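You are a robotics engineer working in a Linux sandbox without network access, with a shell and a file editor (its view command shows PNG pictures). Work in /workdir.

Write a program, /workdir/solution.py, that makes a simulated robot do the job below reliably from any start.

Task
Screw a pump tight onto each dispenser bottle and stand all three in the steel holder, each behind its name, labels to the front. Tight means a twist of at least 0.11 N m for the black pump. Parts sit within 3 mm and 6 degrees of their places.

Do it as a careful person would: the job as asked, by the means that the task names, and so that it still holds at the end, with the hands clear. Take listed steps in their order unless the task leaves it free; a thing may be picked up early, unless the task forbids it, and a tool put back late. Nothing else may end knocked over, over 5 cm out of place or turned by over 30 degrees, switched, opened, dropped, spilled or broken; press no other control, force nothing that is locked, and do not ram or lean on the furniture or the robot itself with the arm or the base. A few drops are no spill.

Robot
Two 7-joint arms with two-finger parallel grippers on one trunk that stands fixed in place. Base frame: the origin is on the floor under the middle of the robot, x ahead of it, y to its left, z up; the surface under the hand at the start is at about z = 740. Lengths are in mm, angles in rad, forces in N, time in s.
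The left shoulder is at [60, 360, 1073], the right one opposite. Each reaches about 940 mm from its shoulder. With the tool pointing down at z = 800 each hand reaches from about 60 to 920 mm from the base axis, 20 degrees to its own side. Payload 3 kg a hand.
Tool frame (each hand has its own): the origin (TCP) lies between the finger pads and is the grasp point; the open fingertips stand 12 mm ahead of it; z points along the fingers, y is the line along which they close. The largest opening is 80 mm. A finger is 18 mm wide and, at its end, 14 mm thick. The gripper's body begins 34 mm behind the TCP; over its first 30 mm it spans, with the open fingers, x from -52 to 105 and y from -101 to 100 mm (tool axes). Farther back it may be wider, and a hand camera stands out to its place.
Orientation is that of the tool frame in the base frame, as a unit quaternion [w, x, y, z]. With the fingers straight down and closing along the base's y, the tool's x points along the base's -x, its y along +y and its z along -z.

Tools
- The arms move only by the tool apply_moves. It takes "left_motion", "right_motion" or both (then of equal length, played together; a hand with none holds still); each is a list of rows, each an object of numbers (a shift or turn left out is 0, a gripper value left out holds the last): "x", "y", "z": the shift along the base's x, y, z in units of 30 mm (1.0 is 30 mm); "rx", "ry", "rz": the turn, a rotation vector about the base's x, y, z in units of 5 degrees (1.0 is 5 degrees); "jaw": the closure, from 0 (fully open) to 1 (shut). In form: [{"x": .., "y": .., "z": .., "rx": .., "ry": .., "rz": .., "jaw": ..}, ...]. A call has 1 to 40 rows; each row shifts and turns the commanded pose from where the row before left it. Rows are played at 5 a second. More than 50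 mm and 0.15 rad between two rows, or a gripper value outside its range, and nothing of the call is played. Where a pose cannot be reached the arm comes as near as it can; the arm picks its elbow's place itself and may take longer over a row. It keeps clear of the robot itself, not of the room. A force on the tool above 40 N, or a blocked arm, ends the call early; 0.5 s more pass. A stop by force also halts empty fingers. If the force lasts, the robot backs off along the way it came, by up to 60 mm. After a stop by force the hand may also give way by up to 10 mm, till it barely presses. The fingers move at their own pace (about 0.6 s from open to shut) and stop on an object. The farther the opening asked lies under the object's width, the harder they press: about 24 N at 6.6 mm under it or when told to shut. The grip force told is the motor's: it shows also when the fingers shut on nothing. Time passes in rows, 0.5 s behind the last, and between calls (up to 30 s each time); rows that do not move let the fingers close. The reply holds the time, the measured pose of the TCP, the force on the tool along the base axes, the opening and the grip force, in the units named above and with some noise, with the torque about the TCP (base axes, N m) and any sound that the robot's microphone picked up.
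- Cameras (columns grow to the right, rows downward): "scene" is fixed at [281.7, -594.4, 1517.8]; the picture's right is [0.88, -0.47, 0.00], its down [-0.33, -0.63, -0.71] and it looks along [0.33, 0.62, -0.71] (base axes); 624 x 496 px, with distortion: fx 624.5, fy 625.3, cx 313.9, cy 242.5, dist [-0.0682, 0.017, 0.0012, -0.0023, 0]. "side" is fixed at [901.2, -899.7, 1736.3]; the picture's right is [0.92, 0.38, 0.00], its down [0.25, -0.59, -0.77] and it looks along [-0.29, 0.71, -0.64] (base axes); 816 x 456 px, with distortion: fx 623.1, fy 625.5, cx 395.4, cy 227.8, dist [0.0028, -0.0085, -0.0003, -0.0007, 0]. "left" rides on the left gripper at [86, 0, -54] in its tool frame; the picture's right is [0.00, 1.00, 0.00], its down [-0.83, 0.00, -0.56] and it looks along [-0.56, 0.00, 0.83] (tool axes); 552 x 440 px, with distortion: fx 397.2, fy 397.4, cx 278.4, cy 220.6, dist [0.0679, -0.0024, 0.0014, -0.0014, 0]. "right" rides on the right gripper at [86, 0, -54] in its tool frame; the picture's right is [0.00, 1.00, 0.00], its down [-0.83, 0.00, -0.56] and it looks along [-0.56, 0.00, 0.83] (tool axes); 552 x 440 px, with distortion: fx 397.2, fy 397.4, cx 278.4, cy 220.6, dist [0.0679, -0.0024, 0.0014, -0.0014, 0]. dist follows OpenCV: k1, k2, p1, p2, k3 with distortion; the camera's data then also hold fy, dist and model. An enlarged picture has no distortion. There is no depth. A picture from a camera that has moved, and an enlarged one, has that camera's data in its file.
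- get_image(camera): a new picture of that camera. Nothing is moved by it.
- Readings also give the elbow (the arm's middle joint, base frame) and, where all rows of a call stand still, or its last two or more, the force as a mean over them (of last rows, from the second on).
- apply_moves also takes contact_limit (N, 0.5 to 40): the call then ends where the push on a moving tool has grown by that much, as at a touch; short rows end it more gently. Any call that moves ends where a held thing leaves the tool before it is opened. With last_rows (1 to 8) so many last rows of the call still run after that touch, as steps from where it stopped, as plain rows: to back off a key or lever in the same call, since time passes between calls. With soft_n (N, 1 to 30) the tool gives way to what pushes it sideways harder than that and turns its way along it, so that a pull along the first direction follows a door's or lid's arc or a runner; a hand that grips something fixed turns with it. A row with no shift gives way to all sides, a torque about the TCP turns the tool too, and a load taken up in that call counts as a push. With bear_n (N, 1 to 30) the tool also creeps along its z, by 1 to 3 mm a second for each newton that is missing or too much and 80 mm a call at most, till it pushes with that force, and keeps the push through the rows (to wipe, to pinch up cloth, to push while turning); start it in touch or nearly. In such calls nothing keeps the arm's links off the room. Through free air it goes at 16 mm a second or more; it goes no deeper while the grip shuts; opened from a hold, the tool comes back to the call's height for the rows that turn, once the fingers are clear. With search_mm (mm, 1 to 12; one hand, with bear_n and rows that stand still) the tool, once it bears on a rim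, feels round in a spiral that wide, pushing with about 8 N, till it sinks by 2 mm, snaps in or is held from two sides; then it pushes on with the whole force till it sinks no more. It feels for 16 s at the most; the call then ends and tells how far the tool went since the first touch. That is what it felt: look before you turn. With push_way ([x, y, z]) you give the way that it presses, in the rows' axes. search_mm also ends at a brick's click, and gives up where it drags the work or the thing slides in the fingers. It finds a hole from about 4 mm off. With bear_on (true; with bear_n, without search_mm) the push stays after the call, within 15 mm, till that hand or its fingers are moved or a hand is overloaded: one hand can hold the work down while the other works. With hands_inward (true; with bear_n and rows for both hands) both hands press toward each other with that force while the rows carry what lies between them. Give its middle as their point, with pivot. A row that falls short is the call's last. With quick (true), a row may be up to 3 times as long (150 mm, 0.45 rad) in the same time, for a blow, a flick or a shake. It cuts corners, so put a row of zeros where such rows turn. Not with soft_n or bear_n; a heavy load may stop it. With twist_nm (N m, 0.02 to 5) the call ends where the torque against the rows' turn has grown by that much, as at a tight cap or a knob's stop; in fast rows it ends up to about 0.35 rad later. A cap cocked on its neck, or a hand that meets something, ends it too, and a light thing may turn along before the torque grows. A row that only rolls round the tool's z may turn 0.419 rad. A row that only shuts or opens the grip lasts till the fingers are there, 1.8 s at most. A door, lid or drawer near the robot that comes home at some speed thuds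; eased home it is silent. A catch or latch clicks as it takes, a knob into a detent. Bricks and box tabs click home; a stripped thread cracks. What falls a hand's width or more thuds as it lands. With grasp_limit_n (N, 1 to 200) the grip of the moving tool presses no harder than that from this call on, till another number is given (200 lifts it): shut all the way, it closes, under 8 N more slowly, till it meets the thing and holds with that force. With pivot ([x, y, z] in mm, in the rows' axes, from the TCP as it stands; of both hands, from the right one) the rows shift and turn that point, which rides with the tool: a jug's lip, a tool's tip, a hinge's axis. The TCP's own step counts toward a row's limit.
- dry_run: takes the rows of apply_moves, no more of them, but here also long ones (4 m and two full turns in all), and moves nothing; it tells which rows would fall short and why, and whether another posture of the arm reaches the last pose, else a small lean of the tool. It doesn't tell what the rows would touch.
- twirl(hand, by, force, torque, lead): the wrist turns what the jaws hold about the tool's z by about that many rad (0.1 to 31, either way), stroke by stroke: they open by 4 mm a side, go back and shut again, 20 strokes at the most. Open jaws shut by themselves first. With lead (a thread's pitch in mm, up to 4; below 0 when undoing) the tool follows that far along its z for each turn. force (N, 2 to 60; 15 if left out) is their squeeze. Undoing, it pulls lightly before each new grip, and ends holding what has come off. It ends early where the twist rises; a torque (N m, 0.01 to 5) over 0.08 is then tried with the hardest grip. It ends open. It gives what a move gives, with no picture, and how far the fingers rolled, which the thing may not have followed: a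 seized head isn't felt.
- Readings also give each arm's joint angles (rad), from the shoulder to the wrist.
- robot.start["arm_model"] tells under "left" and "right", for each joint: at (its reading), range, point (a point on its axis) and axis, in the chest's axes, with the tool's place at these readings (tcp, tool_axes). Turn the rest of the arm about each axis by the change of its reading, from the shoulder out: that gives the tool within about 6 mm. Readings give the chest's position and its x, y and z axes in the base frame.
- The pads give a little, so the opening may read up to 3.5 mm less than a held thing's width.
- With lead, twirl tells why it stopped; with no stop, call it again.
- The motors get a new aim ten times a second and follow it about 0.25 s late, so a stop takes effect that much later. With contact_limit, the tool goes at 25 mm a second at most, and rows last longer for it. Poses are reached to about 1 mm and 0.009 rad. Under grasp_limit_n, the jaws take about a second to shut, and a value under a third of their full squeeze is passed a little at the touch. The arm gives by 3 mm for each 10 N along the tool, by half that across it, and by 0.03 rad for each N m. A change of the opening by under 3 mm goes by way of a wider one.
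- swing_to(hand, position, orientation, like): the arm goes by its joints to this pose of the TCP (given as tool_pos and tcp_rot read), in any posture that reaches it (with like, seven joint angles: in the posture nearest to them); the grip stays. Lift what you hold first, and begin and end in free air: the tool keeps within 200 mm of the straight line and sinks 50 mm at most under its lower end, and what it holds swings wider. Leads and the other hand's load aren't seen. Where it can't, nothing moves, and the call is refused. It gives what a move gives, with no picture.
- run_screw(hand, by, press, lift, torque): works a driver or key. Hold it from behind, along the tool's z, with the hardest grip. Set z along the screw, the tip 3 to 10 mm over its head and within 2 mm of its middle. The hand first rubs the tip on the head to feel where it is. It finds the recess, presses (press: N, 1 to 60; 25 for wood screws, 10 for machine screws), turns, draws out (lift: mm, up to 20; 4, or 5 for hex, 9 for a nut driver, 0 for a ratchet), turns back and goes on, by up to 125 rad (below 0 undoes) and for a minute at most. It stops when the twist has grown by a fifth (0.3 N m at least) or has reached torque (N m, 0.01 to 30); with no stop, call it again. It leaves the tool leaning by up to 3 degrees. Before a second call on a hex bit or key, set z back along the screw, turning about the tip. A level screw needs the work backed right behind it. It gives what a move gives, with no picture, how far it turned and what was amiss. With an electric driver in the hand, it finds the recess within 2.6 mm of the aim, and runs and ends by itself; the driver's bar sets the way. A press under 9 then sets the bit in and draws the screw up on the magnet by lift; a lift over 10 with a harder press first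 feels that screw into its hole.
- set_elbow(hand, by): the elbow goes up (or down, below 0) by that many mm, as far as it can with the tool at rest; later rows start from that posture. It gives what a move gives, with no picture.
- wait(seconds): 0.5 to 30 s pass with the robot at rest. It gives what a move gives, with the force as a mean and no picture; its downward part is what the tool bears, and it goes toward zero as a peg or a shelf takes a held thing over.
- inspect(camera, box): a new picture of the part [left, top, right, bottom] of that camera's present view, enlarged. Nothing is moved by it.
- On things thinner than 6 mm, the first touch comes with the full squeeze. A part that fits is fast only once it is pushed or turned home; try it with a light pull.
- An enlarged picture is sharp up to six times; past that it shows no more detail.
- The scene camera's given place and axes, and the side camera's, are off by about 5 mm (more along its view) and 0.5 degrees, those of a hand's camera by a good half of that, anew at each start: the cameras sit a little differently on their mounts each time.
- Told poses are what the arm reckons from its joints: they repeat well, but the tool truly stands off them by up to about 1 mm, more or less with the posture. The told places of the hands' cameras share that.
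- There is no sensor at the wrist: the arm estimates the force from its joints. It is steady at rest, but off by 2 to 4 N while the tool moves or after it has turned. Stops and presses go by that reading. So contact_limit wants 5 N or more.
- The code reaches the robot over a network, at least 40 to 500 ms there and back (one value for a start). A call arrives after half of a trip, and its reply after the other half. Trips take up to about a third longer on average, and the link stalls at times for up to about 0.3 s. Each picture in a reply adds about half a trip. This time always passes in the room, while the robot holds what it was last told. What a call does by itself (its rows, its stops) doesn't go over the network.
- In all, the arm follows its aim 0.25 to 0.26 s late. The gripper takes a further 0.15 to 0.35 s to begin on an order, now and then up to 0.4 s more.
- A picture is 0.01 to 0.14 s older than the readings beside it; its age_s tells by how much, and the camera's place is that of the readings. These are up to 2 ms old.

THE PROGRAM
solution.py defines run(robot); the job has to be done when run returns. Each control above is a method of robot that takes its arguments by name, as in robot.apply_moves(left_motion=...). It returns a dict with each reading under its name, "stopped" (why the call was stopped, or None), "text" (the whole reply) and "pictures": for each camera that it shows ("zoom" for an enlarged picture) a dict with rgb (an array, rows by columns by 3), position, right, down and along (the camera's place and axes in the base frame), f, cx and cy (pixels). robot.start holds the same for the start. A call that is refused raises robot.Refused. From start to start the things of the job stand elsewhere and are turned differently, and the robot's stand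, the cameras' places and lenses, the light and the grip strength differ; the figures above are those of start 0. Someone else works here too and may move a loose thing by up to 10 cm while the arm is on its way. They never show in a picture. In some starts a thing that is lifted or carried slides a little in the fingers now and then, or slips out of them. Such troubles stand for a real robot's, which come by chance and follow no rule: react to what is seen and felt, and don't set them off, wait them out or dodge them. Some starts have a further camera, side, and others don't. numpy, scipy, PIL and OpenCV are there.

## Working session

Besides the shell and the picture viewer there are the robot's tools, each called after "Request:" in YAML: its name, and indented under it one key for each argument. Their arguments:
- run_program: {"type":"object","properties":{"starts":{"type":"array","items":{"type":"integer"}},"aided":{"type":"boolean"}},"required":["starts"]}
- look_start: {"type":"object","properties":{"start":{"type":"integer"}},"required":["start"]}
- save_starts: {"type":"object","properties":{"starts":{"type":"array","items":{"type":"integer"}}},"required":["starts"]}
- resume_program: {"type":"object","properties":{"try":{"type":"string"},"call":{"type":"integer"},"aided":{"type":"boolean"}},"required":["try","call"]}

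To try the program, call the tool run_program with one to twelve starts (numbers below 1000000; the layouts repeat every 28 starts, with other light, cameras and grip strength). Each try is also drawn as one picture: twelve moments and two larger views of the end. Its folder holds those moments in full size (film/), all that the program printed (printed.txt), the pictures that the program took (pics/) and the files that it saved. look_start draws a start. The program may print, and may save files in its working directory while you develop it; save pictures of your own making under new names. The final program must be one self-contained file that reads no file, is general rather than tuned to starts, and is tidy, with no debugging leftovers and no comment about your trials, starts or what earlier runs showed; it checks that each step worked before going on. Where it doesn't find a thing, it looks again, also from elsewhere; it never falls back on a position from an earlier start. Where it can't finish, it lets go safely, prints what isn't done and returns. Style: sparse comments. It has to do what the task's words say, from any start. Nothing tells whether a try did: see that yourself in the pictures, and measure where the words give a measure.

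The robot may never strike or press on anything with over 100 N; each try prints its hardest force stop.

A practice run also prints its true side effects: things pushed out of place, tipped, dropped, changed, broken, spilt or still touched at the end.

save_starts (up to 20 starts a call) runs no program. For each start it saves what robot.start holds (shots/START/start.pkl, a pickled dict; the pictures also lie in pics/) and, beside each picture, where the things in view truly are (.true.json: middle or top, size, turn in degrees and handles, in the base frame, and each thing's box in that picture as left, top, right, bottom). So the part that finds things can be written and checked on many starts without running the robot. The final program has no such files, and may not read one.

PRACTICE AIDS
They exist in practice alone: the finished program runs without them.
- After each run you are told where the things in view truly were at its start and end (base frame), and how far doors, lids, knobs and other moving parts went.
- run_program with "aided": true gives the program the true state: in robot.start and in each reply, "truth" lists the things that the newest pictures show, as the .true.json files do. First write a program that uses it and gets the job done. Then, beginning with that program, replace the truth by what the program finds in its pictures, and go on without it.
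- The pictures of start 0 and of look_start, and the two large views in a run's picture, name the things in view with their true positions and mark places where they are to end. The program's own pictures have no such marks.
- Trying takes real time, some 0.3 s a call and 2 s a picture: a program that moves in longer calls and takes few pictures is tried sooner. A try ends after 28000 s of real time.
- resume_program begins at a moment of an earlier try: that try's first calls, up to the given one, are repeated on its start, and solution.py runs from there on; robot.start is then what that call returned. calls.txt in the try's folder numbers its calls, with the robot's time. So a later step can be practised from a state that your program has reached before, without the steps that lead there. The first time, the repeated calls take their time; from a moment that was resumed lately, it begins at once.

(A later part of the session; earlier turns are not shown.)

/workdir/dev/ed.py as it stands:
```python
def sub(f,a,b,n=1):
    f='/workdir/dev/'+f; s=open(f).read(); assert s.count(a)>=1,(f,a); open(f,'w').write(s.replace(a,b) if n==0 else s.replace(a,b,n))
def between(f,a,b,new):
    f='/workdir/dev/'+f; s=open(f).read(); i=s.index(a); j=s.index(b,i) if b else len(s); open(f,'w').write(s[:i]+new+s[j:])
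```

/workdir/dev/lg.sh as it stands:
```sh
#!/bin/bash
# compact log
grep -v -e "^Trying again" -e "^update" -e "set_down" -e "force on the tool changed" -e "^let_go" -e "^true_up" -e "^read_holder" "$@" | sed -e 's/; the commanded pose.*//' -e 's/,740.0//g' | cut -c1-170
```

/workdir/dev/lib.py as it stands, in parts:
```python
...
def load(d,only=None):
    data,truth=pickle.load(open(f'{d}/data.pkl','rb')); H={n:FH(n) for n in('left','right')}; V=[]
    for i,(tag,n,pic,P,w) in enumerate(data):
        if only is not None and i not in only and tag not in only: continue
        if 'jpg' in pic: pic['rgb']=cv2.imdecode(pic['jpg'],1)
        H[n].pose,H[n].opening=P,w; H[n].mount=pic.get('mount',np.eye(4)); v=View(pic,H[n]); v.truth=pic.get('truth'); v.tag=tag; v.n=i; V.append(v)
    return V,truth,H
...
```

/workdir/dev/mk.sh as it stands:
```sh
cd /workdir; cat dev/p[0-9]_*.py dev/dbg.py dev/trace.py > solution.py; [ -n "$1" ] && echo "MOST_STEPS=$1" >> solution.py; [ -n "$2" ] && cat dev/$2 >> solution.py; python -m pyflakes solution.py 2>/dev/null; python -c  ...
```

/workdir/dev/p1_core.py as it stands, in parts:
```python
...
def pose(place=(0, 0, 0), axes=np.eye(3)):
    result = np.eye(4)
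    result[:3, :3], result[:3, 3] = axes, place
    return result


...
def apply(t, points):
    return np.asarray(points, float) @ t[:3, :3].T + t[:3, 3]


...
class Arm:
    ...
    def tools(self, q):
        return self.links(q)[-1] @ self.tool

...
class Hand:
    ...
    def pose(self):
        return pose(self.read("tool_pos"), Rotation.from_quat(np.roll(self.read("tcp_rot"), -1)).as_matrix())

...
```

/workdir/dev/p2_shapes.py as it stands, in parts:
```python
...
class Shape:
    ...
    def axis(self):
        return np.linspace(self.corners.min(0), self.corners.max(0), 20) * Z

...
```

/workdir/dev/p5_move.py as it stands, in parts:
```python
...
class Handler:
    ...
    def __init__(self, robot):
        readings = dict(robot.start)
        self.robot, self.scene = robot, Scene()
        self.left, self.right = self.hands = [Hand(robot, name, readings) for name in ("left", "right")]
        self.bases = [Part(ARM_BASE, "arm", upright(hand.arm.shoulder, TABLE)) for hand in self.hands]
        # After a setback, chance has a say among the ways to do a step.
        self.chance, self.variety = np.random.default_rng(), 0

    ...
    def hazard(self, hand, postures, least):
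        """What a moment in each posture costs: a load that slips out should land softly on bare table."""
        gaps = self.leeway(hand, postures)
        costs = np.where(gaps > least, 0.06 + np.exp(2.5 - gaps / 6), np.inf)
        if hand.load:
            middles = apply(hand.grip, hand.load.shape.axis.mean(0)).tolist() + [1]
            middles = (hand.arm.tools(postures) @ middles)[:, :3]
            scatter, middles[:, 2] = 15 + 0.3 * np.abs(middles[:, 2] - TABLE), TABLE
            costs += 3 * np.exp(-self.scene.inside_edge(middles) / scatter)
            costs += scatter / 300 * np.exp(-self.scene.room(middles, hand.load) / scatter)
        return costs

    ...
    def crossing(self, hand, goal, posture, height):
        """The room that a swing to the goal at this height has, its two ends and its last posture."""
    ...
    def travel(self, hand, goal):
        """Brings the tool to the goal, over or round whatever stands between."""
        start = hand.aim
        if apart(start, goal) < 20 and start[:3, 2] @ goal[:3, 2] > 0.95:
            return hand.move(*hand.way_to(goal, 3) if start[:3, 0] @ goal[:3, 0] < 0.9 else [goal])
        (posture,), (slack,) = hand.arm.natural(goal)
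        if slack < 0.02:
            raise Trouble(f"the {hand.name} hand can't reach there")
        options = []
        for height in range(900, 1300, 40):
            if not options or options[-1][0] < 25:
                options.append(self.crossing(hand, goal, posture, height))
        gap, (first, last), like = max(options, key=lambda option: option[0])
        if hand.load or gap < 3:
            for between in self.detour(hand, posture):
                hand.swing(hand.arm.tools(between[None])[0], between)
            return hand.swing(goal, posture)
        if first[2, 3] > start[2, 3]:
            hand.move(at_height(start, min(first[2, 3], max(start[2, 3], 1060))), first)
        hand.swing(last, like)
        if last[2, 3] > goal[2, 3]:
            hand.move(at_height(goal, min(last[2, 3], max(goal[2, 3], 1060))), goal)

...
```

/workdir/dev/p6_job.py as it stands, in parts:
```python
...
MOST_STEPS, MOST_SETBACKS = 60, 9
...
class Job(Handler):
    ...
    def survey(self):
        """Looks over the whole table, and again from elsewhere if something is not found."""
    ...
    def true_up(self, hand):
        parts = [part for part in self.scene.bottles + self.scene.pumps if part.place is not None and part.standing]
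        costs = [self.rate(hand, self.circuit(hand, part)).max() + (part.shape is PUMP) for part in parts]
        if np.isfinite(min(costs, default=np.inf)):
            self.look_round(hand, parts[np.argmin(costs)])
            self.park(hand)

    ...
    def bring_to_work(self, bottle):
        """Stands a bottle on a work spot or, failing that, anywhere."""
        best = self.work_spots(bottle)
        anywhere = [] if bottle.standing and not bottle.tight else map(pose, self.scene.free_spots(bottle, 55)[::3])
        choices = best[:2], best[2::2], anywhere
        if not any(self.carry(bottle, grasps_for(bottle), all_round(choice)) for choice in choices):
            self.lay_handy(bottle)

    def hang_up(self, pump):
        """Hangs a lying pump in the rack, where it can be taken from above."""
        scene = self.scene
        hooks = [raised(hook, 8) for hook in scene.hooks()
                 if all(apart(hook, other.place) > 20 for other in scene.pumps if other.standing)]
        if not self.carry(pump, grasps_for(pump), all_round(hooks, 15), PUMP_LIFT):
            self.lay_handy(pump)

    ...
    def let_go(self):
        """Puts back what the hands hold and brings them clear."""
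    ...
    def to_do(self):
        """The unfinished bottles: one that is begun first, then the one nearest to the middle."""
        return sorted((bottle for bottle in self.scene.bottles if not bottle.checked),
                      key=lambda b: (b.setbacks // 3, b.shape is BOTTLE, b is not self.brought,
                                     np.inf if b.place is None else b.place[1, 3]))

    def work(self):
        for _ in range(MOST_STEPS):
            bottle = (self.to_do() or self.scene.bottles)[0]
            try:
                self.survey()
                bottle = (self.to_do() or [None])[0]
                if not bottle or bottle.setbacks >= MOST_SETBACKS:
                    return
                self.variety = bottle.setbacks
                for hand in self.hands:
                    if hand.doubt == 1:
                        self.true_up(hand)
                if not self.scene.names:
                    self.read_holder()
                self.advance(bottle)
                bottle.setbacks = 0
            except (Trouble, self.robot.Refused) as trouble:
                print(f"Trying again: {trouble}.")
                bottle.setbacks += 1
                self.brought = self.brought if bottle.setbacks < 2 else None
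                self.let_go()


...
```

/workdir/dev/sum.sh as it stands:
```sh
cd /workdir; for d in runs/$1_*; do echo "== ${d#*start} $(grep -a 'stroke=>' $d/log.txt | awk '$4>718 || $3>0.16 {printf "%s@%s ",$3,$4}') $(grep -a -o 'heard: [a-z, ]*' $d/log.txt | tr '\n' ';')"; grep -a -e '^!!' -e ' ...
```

```bash
cd /workdir; cat > dev/x_hang2.py <<'E'

def _work(s):
    s.survey()
    for h in s.hands: s.true_up(h)
    for k in range(5):
        try:
            s.survey()
            p=[p for p in s.scene.pumps if not p.standing]; b=[b for b in s.scene.bottles if b.place is not None and not b.standing]
            if b: s.bring_to_work(b[0])
            elif p: s.hang_up(p[0])
            else: return
        except (Trouble,s.robot.Refused) as e: print('again',e); s.variety+=1; s.let_go()
Job.work=_work
E
bash dev/mk.sh 1 x_hang2.py
```

```text
(no output)
```

Request:
resume_program:
  try: "031_start19615"
  call: 517
  aided: true

```text
start 19615: the program ran to its end; ended at 1188 s after 148 calls; force stops 0; side effects: none; picture: runs/036_start19615/film.png
truly, at the start (base frame, mm): steel bottle holder middle [521.0, 20.0, 762.0], turned 152.0 degrees; shampoo dispenser bottle middle [484.0, 258.0, 816.0], turned 52.0 degrees; conditioner dispenser bottle middle [551.0, 436.0, 816.0], turned 178.0 degrees; shower gel dispenser bottle middle [475.0, 428.0, 816.0], turned -85.0 degrees; black pump middle [331.0, -151.0, 834.0], turned -56.0 degrees; black pump middle [356.0, -206.0, 834.0], turned -81.0 degrees; black pump middle [408.0, -348.0, 752.0], turned 109.0 degrees; white draining rack middle [367.0, -204.0, 807.0], turned -66.0 degrees; leaflet middle [811.0, 113.0, 873.0], turned -89.0 degrees
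truly, at the end (base frame, mm): steel bottle holder middle [521.0, 20.0, 762.0], turned 152.0 degrees; shampoo dispenser bottle middle [593.0, -17.0, 823.0], turned 152.0 degrees; conditioner dispenser bottle middle [551.0, 436.0, 816.0], turned 178.0 degrees; shower gel dispenser bottle middle [449.0, 58.0, 823.0], turned 153.0 degrees; black pump middle [598.0, -8.0, 843.0], turned 153.0 degrees; black pump middle [454.0, 68.0, 843.0], turned 153.0 degrees; black pump middle [383.0, -250.0, 834.0], turned -145.0 degrees
```

```bash
cd /workdir; bash dev/lg.sh -a runs/036_start19615/log.txt
```

```text
edge (221.9,47.5 -90.0)
 look_round=> v10 conditi(550.5,435.9 27.7) 0.89 TRUE[551, 436, 816] 178 t0 mount [ 1.06 -0.4  -0.23] 
 look_round=> v14 shower *(448.4,58.5,747.0 153.0) 0.76 TRUE[449, 58, 823] 153 t0 mount [3.68 2.65 0.09] 
hang_up #56 v26 pump(443.5,-324.6,756.3 ax23.3 roll-18)
 plan=> None 
 lay_handy #56 v26 pump(443.5,-324.6,756.3 ax23.3 roll-18)
  plan=> [R,G(z-61 yaw180 lean-110),(587.2,-239.1,758.6 ax145.0 roll-0)] 
  sight=> v26 pump(442.4,-324.2,756.3 ax20.0 roll-21) 0.36 TRUE[408, -348, 752] 109 t90 
    swing #70 4.0s [ 364. -382.  810.] [ 406. -455.  812.] at [ 407. -455.  812.] dq [ 0.02  0.   -0.02 -0.    0.    0.    0.  ]
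    swing #71 2.8s [ 407. -455.  812.] [ 631. -321.  820.] at [ 631. -321.  820.] dq [-0.03 -0.    0.03  0.   -0.01 -0.01 -0.  ]
    swing #72 2.0s [ 631. -321.  820.] [ 637. -274.  811.] at [ 638. -274.  812.] dq [-0.03  0.    0.03  0.   -0.02 -0.01  0.01]
  check_grip=> #72 v26 grip(-56.6,-0.1,23.4 48.5 t70.2) pump(587.5,-239.2,808.8 ax144.9 roll-21) w4.4 TRUE[626, -254, 804] -126 t90 
  feed=> #76 (587.2,-239.0,755.8 ax145.3 roll-21) for (587.2,-239.1,758.6 ax145.0 roll-21) 
hang_up #99 v35 pump(587.6,-240.5,757.0 ax145.2 roll-25)
 plan=> [R,G(z10 yaw0 lean90),(394.8,-264.3,883.0 -156.0)] 
 sight=> v35 pump(584.6,-239.6,757.0 ax145.4 roll-21) 0.83 TRUE[625, -254, 752] -125 t90 
    swing #112 4.3s [ 576. -234.  810.] [ 613. -337.  853.] at [ 613. -337.  852.] dq [-0.    0.    0.   -0.   -0.    0.    0.01]
    swing #113 2.0s [ 613. -337.  852.] [ 528. -320.  911.] at [ 528. -321.  910.] dq [-0.02  0.    0.02  0.   -0.01  0.    0.01]
    swing #114 1.9s [ 528. -321.  910.] [ 532. -221.  984.] at [ 532. -222.  984.] dq [-0.01 -0.    0.01  0.   -0.   -0.    0.  ]
    swing #115 2.1s [ 532. -222.  984.] [ 398. -263. 1038.] at [ 399. -263. 1038.] dq [-0.01  0.    0.01 -0.    0.    0.01  0.01]
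 check_grip=> #118 v36 grip(-11.7,-0.0,4.5 ax0.8 roll159) pump(394.3,-264.6,1026.5 -134.6 t1.0) w30.6 TRUE[386, -257, 986] -136 t1 
 feed=> #125 (394.9,-263.7,878.8 -134.2 t0.3) for (394.8,-264.3,883.0 -134.6) 
Not done: the conditioner bottle has no tight pump and is not in the holder.
```

Request:
resume_program:
  try: "031_start19615"
  call: 545
  aided: true

```text
start 19615: the program ran to its end; ended at 1295 s after 156 calls; force stops 0; side effects: none; picture: runs/037_start19615/film.png
truly, at the start (base frame, mm): steel bottle holder middle [521.0, 20.0, 762.0], turned 152.0 degrees; shampoo dispenser bottle middle [484.0, 258.0, 816.0], turned 52.0 degrees; conditioner dispenser bottle middle [551.0, 436.0, 816.0], turned 178.0 degrees; shower gel dispenser bottle middle [475.0, 428.0, 816.0], turned -85.0 degrees; black pump middle [331.0, -151.0, 834.0], turned -56.0 degrees; black pump middle [356.0, -206.0, 834.0], turned -81.0 degrees; black pump middle [408.0, -348.0, 752.0], turned 109.0 degrees; white draining rack middle [367.0, -204.0, 807.0], turned -66.0 degrees; leaflet middle [811.0, 113.0, 873.0], turned -89.0 degrees
truly, at the end (base frame, mm): steel bottle holder middle [521.0, 20.0, 762.0], turned 152.0 degrees; shampoo dispenser bottle middle [593.0, -17.0, 823.0], turned 152.0 degrees; conditioner dispenser bottle middle [551.0, 436.0, 816.0], turned 178.0 degrees; shower gel dispenser bottle middle [449.0, 58.0, 823.0], turned 153.0 degrees; black pump middle [598.0, -8.0, 843.0], turned 153.0 degrees; black pump middle [454.0, 68.0, 843.0], turned 153.0 degrees; black pump middle [390.0, -273.0, 834.0], turned -27.0 degrees
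```

Request:
resume_program:
  try: "031_start33612"
  call: 486
  aided: true

```text
start 33612: the program ran to its end; ended at 1244 s after 96 calls; force stops 0; side effects: none; picture: runs/038_start33612/film.png
truly, at the start (base frame, mm): steel bottle holder middle [678.0, 156.0, 762.0], turned -117.0 degrees; shampoo dispenser bottle middle [542.0, 218.0, 816.0], turned -83.0 degrees; conditioner dispenser bottle middle [770.0, 368.0, 816.0], turned -142.0 degrees; shower gel dispenser bottle middle [675.0, 427.0, 816.0], turned -92.0 degrees; black pump middle [631.0, -47.0, 752.0], turned 96.0 degrees; black pump middle [678.0, -246.0, 834.0], turned -68.0 degrees; black pump middle [719.0, -301.0, 834.0], turned -48.0 degrees; white draining rack middle [688.0, -242.0, 807.0], turned -53.0 degrees
truly, at the end (base frame, mm): steel bottle holder middle [678.0, 156.0, 762.0], turned -117.0 degrees; shampoo dispenser bottle middle [715.0, 229.0, 823.0], turned -117.0 degrees; conditioner dispenser bottle middle [679.0, 156.0, 823.0], turned -116.0 degrees; shower gel dispenser bottle middle [675.0, 427.0, 816.0], turned -92.0 degrees; black pump middle [740.0, -297.0, 834.0], turned 75.0 degrees; black pump middle [705.0, 234.0, 843.0], turned -118.0 degrees; black pump middle [669.0, 161.0, 843.0], turned -117.0 degrees
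```

Request:
resume_program:
  try: "031_start14023"
  call: 793
  aided: true

```text
start 14023: the program ran to its end; ended at 1739 s after 96 calls; force stops 0; side effects: none; picture: runs/039_start14023/film.png
truly, at the start (base frame, mm): steel bottle holder middle [764.0, 119.0, 762.0], turned 88.0 degrees; shampoo dispenser bottle middle [528.0, 166.0, 816.0], turned 134.0 degrees; conditioner dispenser bottle middle [660.0, 381.0, 816.0], turned -146.0 degrees; shower gel dispenser bottle middle [649.0, 279.0, 816.0], turned -48.0 degrees; black pump middle [676.0, -48.0, 752.0], turned -69.0 degrees; black pump middle [690.0, -283.0, 834.0], turned -85.0 degrees; black pump middle [714.0, -348.0, 834.0], turned -65.0 degrees; white draining rack middle [701.0, -282.0, 807.0], turned -70.0 degrees
truly, at the end (base frame, mm): steel bottle holder middle [764.0, 119.0, 762.0], turned 88.0 degrees; shampoo dispenser bottle middle [761.0, 37.0, 823.0], turned 88.0 degrees; conditioner dispenser bottle middle [617.0, -82.0, 816.0], turned -114.0 degrees; shower gel dispenser bottle middle [766.0, 201.0, 823.0], turned 88.0 degrees; black pump middle [690.0, -217.0, 834.0], turned 112.0 degrees; black pump middle [772.0, 37.0, 843.0], turned 87.0 degrees; black pump middle [777.0, 201.0, 843.0], turned 86.0 degrees
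```

```bash
cd /workdir; for r in 037 038 039; do echo == $r; bash dev/lg.sh -a runs/${r}_*/log.txt | grep -v -e look_round -e '^edge' | sed 's/ at \[.*//'; done
```

```text
== 037
hang_up #78 v34 pump(353.1,-344.8,755.8 ax-14.0 roll-156)
 plan=> None 
 lay_handy #78 v34 pump(353.1,-344.8,755.8 ax-14.0 roll-156)
  plan=> None 
  plan=> None 
  plan=> None 
  plan=> None 
  plan=> None 
  plan=> None 
  sweep_out #78 v34 pump(353.1,-344.8,755.8 ax-14.0 roll-156)
   sight=> v34 pump(350.4,-344.9,755.8 ax-13.9 roll-159) 0.75 TRUE[314, -324, 752] 76 t90 
hang_up #107 v43 pump(371.7,-433.2,754.4 ax-16.5 roll-170)
 plan=> [R,G(z11 yaw180 lean-65),(394.8,-264.4,883.0 174.0)] 
 sight=> v43 pump(371.3,-432.8,754.4 ax-16.6 roll-160) 0.93 TRUE[334, -411, 752] 74 t90 
    swing #120 4.0s [ 382. -437.  807.] [ 487. -406.  827.]
    swing #121 2.4s [ 487. -406.  827.] [ 517. -453.  849.]
    swing #122 2.0s [ 517. -453.  848.] [ 581. -371.  905.]
    swing #123 1.7s [ 581. -371.  904.] [ 458. -358.  998.]
    swing #124 1.9s [ 457. -357.  998.] [ 397. -264. 1039.]
 check_grip=> #127 v44 grip(10.7,0.4,6.3 40.8 t64.2) pump(396.7,-264.9,1026.7 -26.1 t1.1) w30.6 TRUE[391, -274, 986] -27 t1 
 feed=> #134 (394.6,-264.0,879.2 -26.6) for (394.8,-264.4,883.0 -26.2) 
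Not done: the shampoo bottle does not stand right in the holder.
Not done: the conditioner bottle has no tight pump and is not in the holder.
== 038
hang_up #47 v22 pump(670.9,-33.3,756.5 ax6.8 roll-18)
 plan=> [R,G(z11 yaw180 lean-75),(730.0,-293.8,883.0 52.7)] 
 sight=> v22 pump(670.9,-32.5,756.5 ax6.6 roll-20) 0.93 TRUE[631, -47, 752] 96 t90 
    swing #60 4.2s [681. -31. 810.] [754. -15. 828.]
    swing #61 1.8s [754. -15. 828.] [779. -49. 843.]
    swing #62 2.8s [780. -49. 843.] [806. -89. 966.]
    swing #63 2.2s [805. -89. 966.] [ 728. -297. 1038.]
 check_grip=> #66 v23 grip(8.5,-0.7,5.2 114.7 t79.9) pump(729.8,-295.1,1028.7 73.0 t5.0) w30.6 TRUE[738, -300, 985] 75 t4 
 feed=> #73 (729.8,-294.1,879.1 72.7) for (730.0,-293.8,883.0 73.0) 
Not done: the shower gel bottle has no tight pump and is not in the holder.
== 039
bring_to_work #56 v26 conditi(650.6,209.5,766.5 ax-78.6 roll-9)
 plan=> [R,G(z88 yaw0 lean90),(620.0,-69.0 -30.0)] 
 sight=> v26 conditi(650.5,209.2,766.5 ax-78.8 roll3) 0.90 TRUE[664, 136, 766] -169 t90 
    swing #68 3.1s [668. 122. 821.] [677. 100. 824.]
    swing #69 1.8s [676. 100. 824.] [641.  54. 879.]
    swing #70 2.4s [641.  54. 878.] [618. -67. 878.]
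 check_grip=> #70 v26 grip(-87.8,0.8,3.3 ax-0.0 roll-177) conditi(620.2,-69.0,790.0 -33.1) w51.5 TRUE[622, -69, 865] -107 t1 
    landed #74 3.9
 feed=> #74 (620.0,-68.6,740.8 -32.3 t0.3) for (620.0,-69.0 -32.7) 
Not done: the conditioner bottle has no tight pump and is not in the holder.
```

```bash
cd /workdir/dev; export OMP_NUM_THREADS=1 OPENBLAS_NUM_THREADS=1; (python plan_test.py $(seq 28 41) > a.txt 2>&1 &); timeout 575 python plan_test.py $(seq 42 55) > b.txt 2>&1; cat a.txt b.txt | cut -c1-250
```

```text
28 DONE 67s 468 shaL (540,-69,18) shaL v conL ^68 (567,-97,6) conL v pumR90 shoL (593,-41,-6) shoL v
29 DONE 69s 431 shaL (433,41,-114) shaL v shoL (540,97,-54) shoL v conL (487,124,-102) conL v
30 DONE 81s 509 shaL (407,-14,-66) shaL v conL (540,207,-138) conL v pum- pumR110 LAID pumR90 shoL (487,179,-90) shoL v
31 DONE 76s 483 shaL ^67 (433,-69,6) shaL v shoL (433,-69,6) shoL v pumR75 conL ^67 (433,-69,6) conL v
32 DONE 57s 464 (432,233,-66) shaL v shoL (487,-41,6) shoL v pumR65 conL (487,-41,6) conL v
33 DONE 63s 486 shaL (513,-41,-6) shaR v conL (513,97,-102) conL v pumR65 shoL (513,124,-90) shoL v
34 DONE 79s 426 shaL (460,152,-66) shaL v shoL (433,124,-90) shoL v conL (433,124,-90) conL v
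35 DONE 75s 507 shaL ^67 (380,-97,18) shaL v shoL12 (433,124,-90) shoR v pum- pumR110 LAID pumR90 conL (540,152,-90) conL v
42 DONE 57s 481 shaL ^67 (513,-69,6) shaL v shoL (540,-69,18) shoL v pumR55 conL (540,-69,18) conR v
43 FAIL 270s 525 shaL (647,97,-54) shaL v shoL ^56 (540,179,-42) shoL v pum- LAID pum- LAID pum- LAID pum- LAID pum- LAID pum- LAID pum- LAID pum- LAID pum- LAID pum- LAID pum- LAID pum- LAID
44 DONE 61s 483 shaL (593,69,-54) shaL v conL (540,97,-102) conL v pumR65 shoL (540,97,-90) shoR v
45 DONE 43s 410 (569,182,-54) shaL24 shoL (540,-41,6) shoL v conL (540,-41,6) conL v
46 DONE 66s 485 shaL ^67 (460,-41,18) shaL v conL (460,-41,18) conL v pumR65 shoL12 (460,-41,18) shoL v
47 DONE 56s 472 shaL ^67 (567,-69,18) shaR v conL ^67 (567,-69,18) conL v pumR90 shoL ^67 (567,-124,-6) shoR v
```

```bash
cd /workdir/dev; pkill -f plan_test; cat > e.py <<'E'
from ed import *
between('p5_move.py','        options = []\n        for height in range(900','            for between in','''        options = []
        for height in range(900, 1300, 40):
            if not options or options[-1][0] < 25 and not hand.load:
                options.append(self.crossing(hand, goal, posture, height))
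        gap, (first, last), like = max(options, key=lambda option: option[0])
        if hand.load or gap < 3:
''')
sub('p5_move.py','''            middles = apply(hand.grip, hand.load.shape.axis.mean(0)).tolist() + [1]
            middles = (hand.arm.tools(postures) @ middles)[:, :3]
''','''            middles = (hand.arm.tools(postures) @ hand.grip @ pose(hand.load.shape.axis.mean(0)))[:, :3, 3]
''')
between('p6_job.py','    def work(self):','                self.variety','''    def work(self):
        for _ in range(MOST_STEPS):
            bottle = (self.to_do() or self.scene.bottles)[0]
            if bottle.setbacks >= MOST_SETBACKS:
                return
            try:
                self.survey()
                if not self.to_do():
                    return
                bottle = self.to_do()[0]
''')
E
python e.py; cd ..; bash dev/mk.sh 40
```

```text
(no output)
```

Request:
run_program:
  starts: [42015,42022,42021,42026,42002,42024,42012,42023,42007,42009,42014,42016]

```text
start 42015: the program ran to its end; ended at 1387 s after 825 calls; force stops 0; side effects: none; picture: runs/040_start42015/film.png
truly, at the start (base frame, mm): steel bottle holder middle [521.0, 20.0, 762.0], turned 152.0 degrees; shampoo dispenser bottle middle [484.0, 258.0, 816.0], turned 52.0 degrees; conditioner dispenser bottle middle [551.0, 436.0, 816.0], turned 178.0 degrees; shower gel dispenser bottle middle [475.0, 428.0, 816.0], turned -85.0 degrees; black pump middle [331.0, -151.0, 834.0], turned -56.0 degrees; black pump middle [356.0, -206.0, 834.0], turned -81.0 degrees; black pump middle [408.0, -348.0, 752.0], turned 109.0 degrees; white draining rack middle [367.0, -204.0, 807.0], turned -66.0 degrees; leaflet middle [811.0, 113.0,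 873.0], turned -89.0 degrees
truly, at the end (base frame, mm): steel bottle holder middle [521.0, 20.0, 762.0], turned 152.0 degrees; shampoo dispenser bottle middle [593.0, -19.0, 823.0], turned 152.0 degrees; conditioner dispenser bottle middle [520.0, 19.0, 823.0], turned 153.0 degrees; shower gel dispenser bottle middle [449.0, 58.0, 823.0], turned 152.0 degrees; black pump middle [599.0, -9.0, 843.0], turned 151.0 degrees; black pump middle [454.0, 68.0, 843.0], turned 151.0 degrees; black pump middle [525.0, 29.0, 843.0], turned 153.0 degrees

start 42022: the program ran to its end; ended at 1441 s after 825 calls; force stops 0; side effects: none; picture: runs/040_start42022/film.png
truly, at the start (base frame, mm): steel bottle holder middle [693.0, -40.0, 762.0], turned 11.0 degrees; shampoo dispenser bottle middle [690.0, 238.0, 816.0], turned 179.0 degrees; conditioner dispenser bottle middle [789.0, 411.0, 816.0], turned -155.0 degrees; shower gel dispenser bottle middle [495.0, 346.0, 816.0], turned 61.0 degrees; black pump middle [589.0, -178.0, 834.0], turned -55.0 degrees; black pump middle [615.0, -232.0, 834.0], turned -80.0 degrees; black pump middle [697.0, -338.0, 752.0], turned -58.0 degrees; white draining rack middle [625.0, -231.0, 807.0], turned -65.0 degrees
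truly, at the end (base frame, mm): steel bottle holder middle [693.0, -40.0, 762.0], turned 11.0 degrees; shampoo dispenser bottle middle [612.0, -57.0, 823.0], turned 12.0 degrees; conditioner dispenser bottle middle [693.0, -40.0, 823.0], turned 12.0 degrees; shower gel dispenser bottle middle [773.0, -24.0, 823.0], turned 11.0 degrees; black pump middle [615.0, -67.0, 843.0], turned 12.0 degrees; black pump middle [776.0, -35.0, 843.0], turned 12.0 degrees; black pump middle [695.0, -50.0, 843.0], turned 9.0 degrees

start 42021: the program ran to its end; ended at 1610 s after 863 calls; force stops 0; side effects: none; picture: runs/040_start42021/film.png
truly, at the start (base frame, mm): steel bottle holder middle [665.0, 237.0, 762.0], turned 0.0 degrees; shampoo dispenser bottle middle [664.0, 333.0, 816.0], turned -67.0 degrees; conditioner dispenser bottle middle [744.0, 489.0, 816.0], turned -101.0 degrees; shower gel dispenser bottle middle [541.0, 388.0, 816.0], turned 22.0 degrees; black pump middle [653.0, 103.0, 752.0], turned -78.0 degrees; black pump middle [601.0, -49.0, 834.0], turned -124.0 degrees; black pump middle [578.0, -113.0, 834.0], turned -104.0 degrees; white draining rack middle [610.0, -55.0, 807.0], turned -109.0 degrees
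truly, at the end (base frame, mm): steel bottle holder middle [665.0, 237.0, 762.0], turned 0.0 degrees; shampoo dispenser bottle middle [582.0, 239.0, 823.0], turned 0.0 degrees; conditioner dispenser bottle middle [665.0, 237.0, 823.0], turned 0.0 degrees; shower gel dispenser bottle middle [747.0, 237.0, 823.0], turned -1.0 degrees; black pump middle [665.0, 226.0, 843.0], turned 1.0 degrees; black pump middle [746.0, 226.0, 843.0], turned -3.0 degrees; black pump middle [582.0, 228.0, 843.0], turned -1.0 degrees

start 42026: the program ran to its end; ended at 1600 s after 866 calls; force stops 0; side effects: none; picture: runs/040_start42026/film.png
truly, at the start (base frame, mm): steel bottle holder middle [576.0, 217.0, 762.0], turned 176.0 degrees; shampoo dispenser bottle middle [431.0, 313.0, 816.0], turned -100.0 degrees; conditioner dispenser bottle middle [643.0, 466.0, 816.0], turned -158.0 degrees; shower gel dispenser bottle middle [448.0, 439.0, 816.0], turned 42.0 degrees; black pump middle [470.0, 111.0, 753.0], turned 79.0 degrees; black pump middle [500.0, -13.0, 834.0], turned -91.0 degrees; black pump middle [516.0, -80.0, 834.0], turned -71.0 degrees; white draining rack middle [511.0, -13.0, 807.0], turned -76.0 degrees
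truly, at the end (base frame, mm): steel bottle holder middle [576.0, 217.0, 762.0], turned 176.0 degrees; shampoo dispenser bottle middle [660.0, 210.0, 823.0], turned 175.0 degrees; conditioner dispenser bottle middle [576.0, 217.0, 823.0], turned 177.0 degrees; shower gel dispenser bottle middle [494.0, 223.0, 823.0], turned 176.0 degrees; black pump middle [577.0, 228.0, 843.0], turned 176.0 degrees; black pump middle [495.0, 234.0, 843.0], turned 176.0 degrees; black pump middle [661.0, 221.0, 843.0], turned 173.0 degrees

start 42002: the program ran to its end; ended at 1383 s after 827 calls; force stops 0; side effects: none; picture: runs/040_start42002/film.png
truly, at the start (base frame, mm): steel bottle holder middle [531.0, 8.0, 762.0], turned 59.0 degrees; shampoo dispenser bottle middle [589.0, 230.0, 816.0], turned -60.0 degrees; conditioner dispenser bottle middle [657.0, 317.0, 816.0], turned 78.0 degrees; shower gel dispenser bottle middle [447.0, 323.0, 816.0], turned 149.0 degrees; black pump middle [464.0, -188.0, 834.0], turned -88.0 degrees; black pump middle [456.0, -247.0, 834.0], turned -113.0 degrees; black pump middle [426.0, -382.0, 756.0], turned 174.0 degrees; white draining rack middle [466.0, -252.0, 807.0], turned -98.0 degrees; leaflet middle [834.0, -51.0, 873.0], turned -99.0 degrees
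truly, at the end (base frame, mm): steel bottle holder middle [531.0, 8.0, 762.0], turned 59.0 degrees; shampoo dispenser bottle middle [489.0, -62.0, 823.0], turned 59.0 degrees; conditioner dispenser bottle middle [531.0, 8.0, 823.0], turned 60.0 degrees; shower gel dispenser bottle middle [573.0, 78.0, 823.0], turned 58.0 degrees; black pump middle [498.0, -68.0, 843.0], turned 58.0 degrees; black pump middle [540.0, 2.0, 843.0], turned 58.0 degrees; black pump middle [583.0, 72.0, 843.0], turned 59.0 degrees; white draining rack middle [466.0, -252.0, 807.0], turned -98.0 degrees

start 42024: the program ran to its end; ended at 1391 s after 781 calls; force stops 0; side effects: none; picture: runs/040_start42024/film.png
truly, at the start (base frame, mm): steel bottle holder middle [593.0, 59.0, 762.0], turned 175.0 degrees; shampoo dispenser bottle middle [530.0, 234.0, 816.0], turned 115.0 degrees; conditioner dispenser bottle middle [631.0, 423.0, 816.0], turned -141.0 degrees; shower gel dispenser bottle middle [442.0, 295.0, 816.0], turned 40.0 degrees; black pump middle [482.0, -56.0, 752.0], turned -115.0 degrees; black pump middle [444.0, -187.0, 834.0], turned -120.0 degrees; black pump middle [425.0, -254.0, 834.0], turned -100.0 degrees; white draining rack middle [453.0, -193.0, 807.0], turned -105.0 degrees
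truly, at the end (base frame, mm): steel bottle holder middle [593.0, 59.0, 762.0], turned 175.0 degrees; shampoo dispenser bottle middle [675.0, 52.0, 823.0], turned 175.0 degrees; conditioner dispenser bottle middle [594.0, 59.0, 823.0], turned 176.0 degrees; shower gel dispenser bottle middle [513.0, 67.0, 823.0], turned 175.0 degrees; black pump middle [595.0, 70.0, 843.0], turned 175.0 degrees; black pump middle [676.0, 63.0, 843.0], turned 176.0 degrees; black pump middle [514.0, 78.0, 843.0], turned 175.0 degrees

start 42012: the program ran to its end; ended at 1220 s after 750 calls; force stops 0; side effects: none; picture: runs/040_start42012/film.png
truly, at the start (base frame, mm): steel bottle holder middle [678.0, 157.0, 762.0], turned -117.0 degrees; shampoo dispenser bottle middle [542.0, 218.0, 816.0], turned -83.0 degrees; conditioner dispenser bottle middle [770.0, 369.0, 816.0], turned -142.0 degrees; shower gel dispenser bottle middle [675.0, 427.0, 816.0], turned -92.0 degrees; black pump middle [631.0, -47.0, 752.0], turned 96.0 degrees; black pump middle [678.0, -246.0, 834.0], turned -68.0 degrees; black pump middle [719.0, -301.0, 834.0], turned -48.0 degrees; white draining rack middle [688.0, -242.0, 807.0], turned -53.0 degrees
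truly, at the end (base frame, mm): steel bottle holder middle [678.0, 157.0, 762.0], turned -117.0 degrees; shampoo dispenser bottle middle [715.0, 230.0, 823.0], turned -117.0 degrees; conditioner dispenser bottle middle [678.0, 157.0, 823.0], turned -115.0 degrees; shower gel dispenser bottle middle [641.0, 84.0, 823.0], turned -116.0 degrees; black pump middle [631.0, 89.0, 843.0], turned -117.0 degrees; black pump middle [706.0, 235.0, 843.0], turned -117.0 degrees; black pump middle [668.0, 162.0, 843.0], turned -117.0 degrees

start 42023: the program ran to its end; ended at 1571 s after 813 calls; force stops 0; side effects: none; picture: runs/040_start42023/film.png
truly, at the start (base frame, mm): steel bottle holder middle [764.0, 119.0, 762.0], turned 88.0 degrees; shampoo dispenser bottle middle [528.0, 166.0, 816.0], turned 134.0 degrees; conditioner dispenser bottle middle [660.0, 381.0, 816.0], turned -146.0 degrees; shower gel dispenser bottle middle [649.0, 279.0, 816.0], turned -48.0 degrees; black pump middle [676.0, -48.0, 752.0], turned -69.0 degrees; black pump middle [690.0, -283.0, 834.0], turned -85.0 degrees; black pump middle [714.0, -348.0, 834.0], turned -65.0 degrees; white draining rack middle [701.0, -282.0, 807.0], turned -70.0 degrees
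truly, at the end (base frame, mm): steel bottle holder middle [764.0, 119.0, 762.0], turned 88.0 degrees; shampoo dispenser bottle middle [761.0, 38.0, 823.0], turned 87.0 degrees; conditioner dispenser bottle middle [763.0, 119.0, 823.0], turned 88.0 degrees; shower gel dispenser bottle middle [766.0, 201.0, 823.0], turned 88.0 degrees; black pump middle [774.0, 118.0, 843.0], turned 86.0 degrees; black pump middle [772.0, 37.0, 843.0], turned 87.0 degrees; black pump middle [777.0, 201.0, 843.0], turned 88.0 degrees

start 42007: the program ran to its end; ended at 1487 s after 848 calls; force stops 0; side effects: none; picture: runs/040_start42007/film.png
truly, at the start (base frame, mm): steel bottle holder middle [464.0, 25.0, 762.0], turned 0.0 degrees; shampoo dispenser bottle middle [492.0, 169.0, 816.0], turned -70.0 degrees; conditioner dispenser bottle middle [616.0, 301.0, 816.0], turned -71.0 degrees; shower gel dispenser bottle middle [388.0, 288.0, 816.0], turned -54.0 degrees; black pump middle [489.0, -206.0, 834.0], turned -89.0 degrees; black pump middle [480.0, -265.0, 834.0], turned -114.0 degrees; black pump middle [484.0, -389.0, 754.0], turned 116.0 degrees; white draining rack middle [490.0, -270.0, 807.0], turned -99.0 degrees; leaflet middle [803.0, 152.0, 873.0], turned -88.0 degrees
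truly, at the end (base frame, mm): steel bottle holder middle [464.0, 25.0, 762.0], turned 0.0 degrees; shampoo dispenser bottle middle [383.0, 26.0, 823.0], turned 1.0 degrees; conditioner dispenser bottle middle [465.0, 26.0, 823.0], turned 1.0 degrees; shower gel dispenser bottle middle [546.0, 27.0, 823.0], turned 1.0 degrees; black pump middle [383.0, 15.0, 843.0], turned 1.0 degrees; black pump middle [546.0, 16.0, 843.0], turned 1.0 degrees; black pump middle [465.0, 15.0, 843.0], turned 0.0 degrees; white draining rack middle [490.0, -270.0, 807.0], turned -99.0 degrees

start 42009: the program ran to its end; ended at 1263 s after 738 calls; force stops 0; side effects: none; picture: runs/040_start42009/film.png
truly, at the start (base frame, mm): steel bottle holder middle [523.0, 68.0, 762.0], turned 42.0 degrees; shampoo dispenser bottle middle [401.0, 253.0, 816.0], turned 91.0 degrees; conditioner dispenser bottle middle [525.0, 242.0, 816.0], turned -84.0 degrees; shower gel dispenser bottle middle [365.0, 375.0, 816.0], turned 105.0 degrees; black pump middle [383.0, -215.0, 834.0], turned -72.0 degrees; black pump middle [391.0, -275.0, 834.0], turned -97.0 degrees; black pump middle [400.0, -432.0, 752.0], turned 85.0 degrees; white draining rack middle [402.0, -277.0, 807.0], turned -82.0 degrees; leaflet middle [792.0, -46.0, 873.0], turned -91.0 degrees
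truly, at the end (base frame, mm): steel bottle holder middle [523.0, 68.0, 762.0], turned 42.0 degrees; shampoo dispenser bottle middle [464.0, 13.0, 823.0], turned 42.0 degrees; conditioner dispenser bottle middle [523.0, 67.0, 823.0], turned 44.0 degrees; shower gel dispenser bottle middle [584.0, 122.0, 823.0], turned 42.0 degrees; black pump middle [530.0, 59.0, 843.0], turned 44.0 degrees; black pump middle [471.0, 4.0, 843.0], turned 42.0 degrees; black pump middle [592.0, 114.0, 843.0], turned 42.0 degrees; white draining rack middle [402.0, -277.0, 807.0], turned -82.0 degrees

start 42014: the program ran to its end; ended at 1847 s after 1084 calls; force stops 0; side effects: none; picture: runs/040_start42014/film.png
truly, at the start (base frame, mm): steel bottle holder middle [644.0, 25.0, 762.0], turned -15.0 degrees; shampoo dispenser bottle middle [688.0, 146.0, 816.0], turned -33.0 degrees; conditioner dispenser bottle middle [692.0, 487.0, 816.0], turned 179.0 degrees; shower gel dispenser bottle middle [591.0, 428.0, 816.0], turned -122.0 degrees; black pump middle [603.0, -179.0, 834.0], turned -60.0 degrees; black pump middle [624.0, -236.0, 834.0], turned -85.0 degrees; black pump middle [672.0, -346.0, 752.0], turned -70.0 degrees; white draining rack middle [635.0, -235.0, 807.0], turned -70.0 degrees
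truly, at the end (base frame, mm): steel bottle holder middle [644.0, 25.0, 762.0], turned -15.0 degrees; shampoo dispenser bottle middle [565.0, 47.0, 823.0], turned -14.0 degrees; conditioner dispenser bottle middle [644.0, 25.0, 823.0], turned -14.0 degrees; shower gel dispenser bottle middle [722.0, 4.0, 823.0], turned -15.0 degrees; black pump middle [562.0, 36.0, 843.0], turned -15.0 degrees; black pump middle [719.0, -6.0, 843.0], turned -15.0 degrees; black pump middle [641.0, 14.0, 843.0], turned -14.0 degrees

start 42016: the program ran to its end; ended at 1414 s after 869 calls; force stops 0; side effects: none; picture: runs/040_start42016/film.png
truly, at the start (base frame, mm): steel bottle holder middle [634.0, -21.0, 762.0], turned 13.0 degrees; shampoo dispenser bottle middle [676.0, 164.0, 816.0], turned -141.0 degrees; conditioner dispenser bottle middle [595.0, 373.0, 816.0], turned -105.0 degrees; shower gel dispenser bottle middle [430.0, 396.0, 816.0], turned -149.0 degrees; black pump middle [557.0, -167.0, 834.0], turned -67.0 degrees; black pump middle [570.0, -226.0, 834.0], turned -92.0 degrees; black pump middle [607.0, -363.0, 752.0], turned 87.0 degrees; white draining rack middle [581.0, -226.0, 807.0], turned -77.0 degrees; leaflet middle [911.0, 149.0, 873.0], turned -97.0 degrees
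truly, at the end (base frame, mm): steel bottle holder middle [634.0, -21.0, 762.0], turned 13.0 degrees; shampoo dispenser bottle middle [553.0, -40.0, 823.0], turned 13.0 degrees; conditioner dispenser bottle middle [634.0, -21.0, 823.0], turned 14.0 degrees; shower gel dispenser bottle middle [714.0, -2.0, 823.0], turned 14.0 degrees; black pump middle [556.0, -51.0, 843.0], turned 12.0 degrees; black pump middle [637.0, -32.0, 843.0], turned 13.0 degrees; black pump middle [717.0, -13.0, 843.0], turned 14.0 degrees
```

```bash
cd /workdir; bash dev/sum.sh 040
```

```text
== 42002 0.25@469 0.40@732 0.65@721 0.30@714 0.34@726  
== 42007 0.14@744 0.45@750 0.21@744 0.28@768 0.08@744 0.34@768  
== 42009 0.48@732 0.40@728 0.18@567 0.38@726  
== 42012 0.46@726 0.34@732 0.37@732  
== 42014 0.32@738 0.27@750 0.21@719 0.29@737 0.34@732  heard: thud;
!! #53 v21 the left hand  in row 4 (left hand): the held thing left the tool
!! #576 v134 the right arm  (right hand): the held thing left the tool
!! #605 v143 the fingers met something at the pump
!! #673 v161 the right arm  (right hand): the held thing left the tool
!! #750 v179 the left arm  (left hand): the held thing left the tool
== 42015 0.56@732 0.28@720 0.43@726 0.42@726  
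== 42016 0.38@726 0.46@726 0.29@714 0.34@726  
!! #643 v150 the right hand  in row 10 (right hand): the held thing left the tool
== 42021 0.17@744 0.35@756 0.46@732 0.23@711 0.21@741  
!! #558 v135 the right hand  in row 4 (right hand): the held thing left the tool
== 42022 0.39@727 0.48@726 0.43@726  
== 42023 0.33@726 0.57@732 0.30@720 0.59@726 0.39@726  
!! #250 v62 the left hand  in row 10 (left hand): the held thing left the tool
!! #571 v134 the left hand  in row 4 (left hand): the held thing left the tool
!! #603 v143 the left hand  in row 14 (left hand): the held thing left the tool
== 42024 0.47@726 0.42@724 0.26@715 0.45@727  
== 42026 0.39@727 0.57@726 0.38@720  
!! #268 v72 the left hand  in row 4 (left hand): the held thing left the tool
!! #618 v151 the left hand  in row 7 (left hand): the held thing left the tool
```

```bash
cd /workdir; bash dev/lg.sh -a runs/040_start42014/log.txt | awk '/^hang_up/{p=1} p' | sed 's/ dq .*//' | head -64
```

```text
hang_up #558 v133 pump(639.5,-369.2,755.2 ax-159.4 roll-24)
 plan=> [R,G(z12 yaw180 lean-55),(659.0,-296.3,883.0 79.8)] 
 sight=> v133 pump(637.3,-369.2,755.2 ax-159.3 roll-21) 0.93  
    swing #572 7.8s [ 605. -409.  809.] [ 529. -440.  847.] at [ 528. -440.  848.]
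    swing #573 2.5s [ 528. -440.  848.] [ 514. -412.  825.] at [ 514. -412.  826.]
    swing #574 1.5s [ 514. -412.  826.] [ 619. -482.  851.] at [ 619. -482.  852.]
    swing #575 2.8s [ 619. -482.  852.] [ 715. -398.  933.] at [ 715. -398.  933.]
      #576 t=968.3 swing_to stopped: stopped (right hand): the held thing left the tool
!! #576 v134 sup 0.93 the right arm did not get through: stopped (right hand): the held thing left the tool
    swing #576 1.9s [ 715. -398.  933.] [ 708. -387. 1024.] at [ 708. -387. 1024.]
hang_up #599 v142 pump(873.2,-307.6,755.6 ax95.3 roll-25)
 plan=> None 
 lay_handy #599 v142 pump(873.2,-307.6,755.6 ax95.3 roll-25)
  plan=> None 
  plan=> None 
  plan=> None 
  plan=> None 
  plan=> None 
  plan=> None 
  sweep_out #599 v142 pump(873.2,-307.6,755.6 ax95.3 roll-25)
   sight=> v142 pump(871.2,-303.6,755.6 ax94.8 roll-20) 0.37  
      off #605 right [ 0.16 -1.36  3.29] [ 0.51  0.12 -0.2 ] [-0.2   1.32  0.21  0.86  0.35  0.69 -1.2 ]
!! #605 v143 sup 0.37 the fingers met something at the pump
      off #607 right [-0.1 -0.2 -4.3] [-0.23  0.06 -0.19] [-0.23  0.99  0.21  1.05  0.34  0.81 -1.12]
hang_up #629 v151 pump(869.8,-303.5,756.6 ax92.8 roll-25)
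 plan=> None 
 lay_handy #629 v151 pump(869.8,-303.5,756.6 ax92.8 roll-25)
  plan=> None 
  plan=> None 
  plan=> None 
  plan=> None 
  plan=> None 
  plan=> None 
  sweep_out #629 v151 pump(869.8,-303.5,756.6 ax92.8 roll-25)
   sight=> v151 pump(866.7,-302.6,756.6 ax93.4 roll-10) 0.37  
hang_up #660 v160 pump(867.7,-304.6,755.2 ax62.2 roll-22)
 plan=> None 
 lay_handy #660 v160 pump(867.7,-304.6,755.2 ax62.2 roll-22)
  plan=> [R,G(z-85 yaw180 lean-90),(507.2,285.0,758.6 ax145.0 roll-0)] 
  sight=> v160 pump(866.0,-302.5,755.2 ax62.4 roll-19) 0.27  
      #673 t=1162.5 swing_to stopped: stopped (right hand): the held thing left the tool
!! #673 v161 sup 0.27 the right arm did not get through: stopped (right hand): the held thing left the tool
    swing #673 5.0s [ 826. -378.  808.] [ 778. -186.  959.] at [ 826. -377.  808.]
hang_up #696 v169 pump(859.9,-324.0,755.8 ax62.5 roll-23)
 plan=> None 
 lay_handy #696 v169 pump(859.9,-324.0,755.8 ax62.5 roll-23)
  plan=> [R,G(z-85 yaw180 lean-90),(507.2,285.0,758.6 ax145.0 roll-0)] 
  sight=> v169 pump(858.5,-321.7,755.8 ax62.9 roll-20) 0.27  
    swing #708 5.6s [ 820. -397.  809.] [ 815. -245.  966.] at [ 816. -246.  965.]
    swing #709 1.7s [ 816. -246.  965.] [693. 114. 966.] at [692. 114. 964.]
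    swing #710 2.0s [692. 114. 964.] [593. 227. 815.] at [594. 227. 815.]
    swing #711 2.1s [594. 227. 815.] [577. 236. 812.] at [578. 236. 812.]
  check_grip=> #711 v169 grip(-84.9,-0.3,3.2 ax-179.9 roll160) pump(508.3,284.9,809.0 ax144.7 roll-20) w4.3  
  feed=> #714 (506.8,284.8,757.3 ax145.1 roll-20) for (507.2,285.0,758.6 ax145.0 roll-20) 
hang_up #737 v178 pump(509.9,282.8,756.6 ax145.0 roll-22)
 plan=> [L,G(z11 yaw0 lean65),(615.2,-173.6,883.0 -85.1)] 
 sight=> v178 pump(507.3,283.9,756.6 ax145.3 roll-22) 0.90  
    swing #749 3.8s [498. 290. 810.] [608. 238. 834.] at [609. 239. 834.]
      #750 t=1283.8 swing_to stopped: stopped (left hand): the held thing left the tool
!! #750 v179 sup 0.90 the left arm did not get through: stopped (left hand): the held thing left the tool
    swing #750 0.9s [609. 239. 834.] [636. 200. 858.] at [608. 240. 835.]
hang_up #773 v187 pump(585.5,155.9,753.9 ax165.7 roll-24)
 plan=> None 
 lay_handy #773 v187 pump(585.5,155.9,753.9 ax165.7 roll-24)
```

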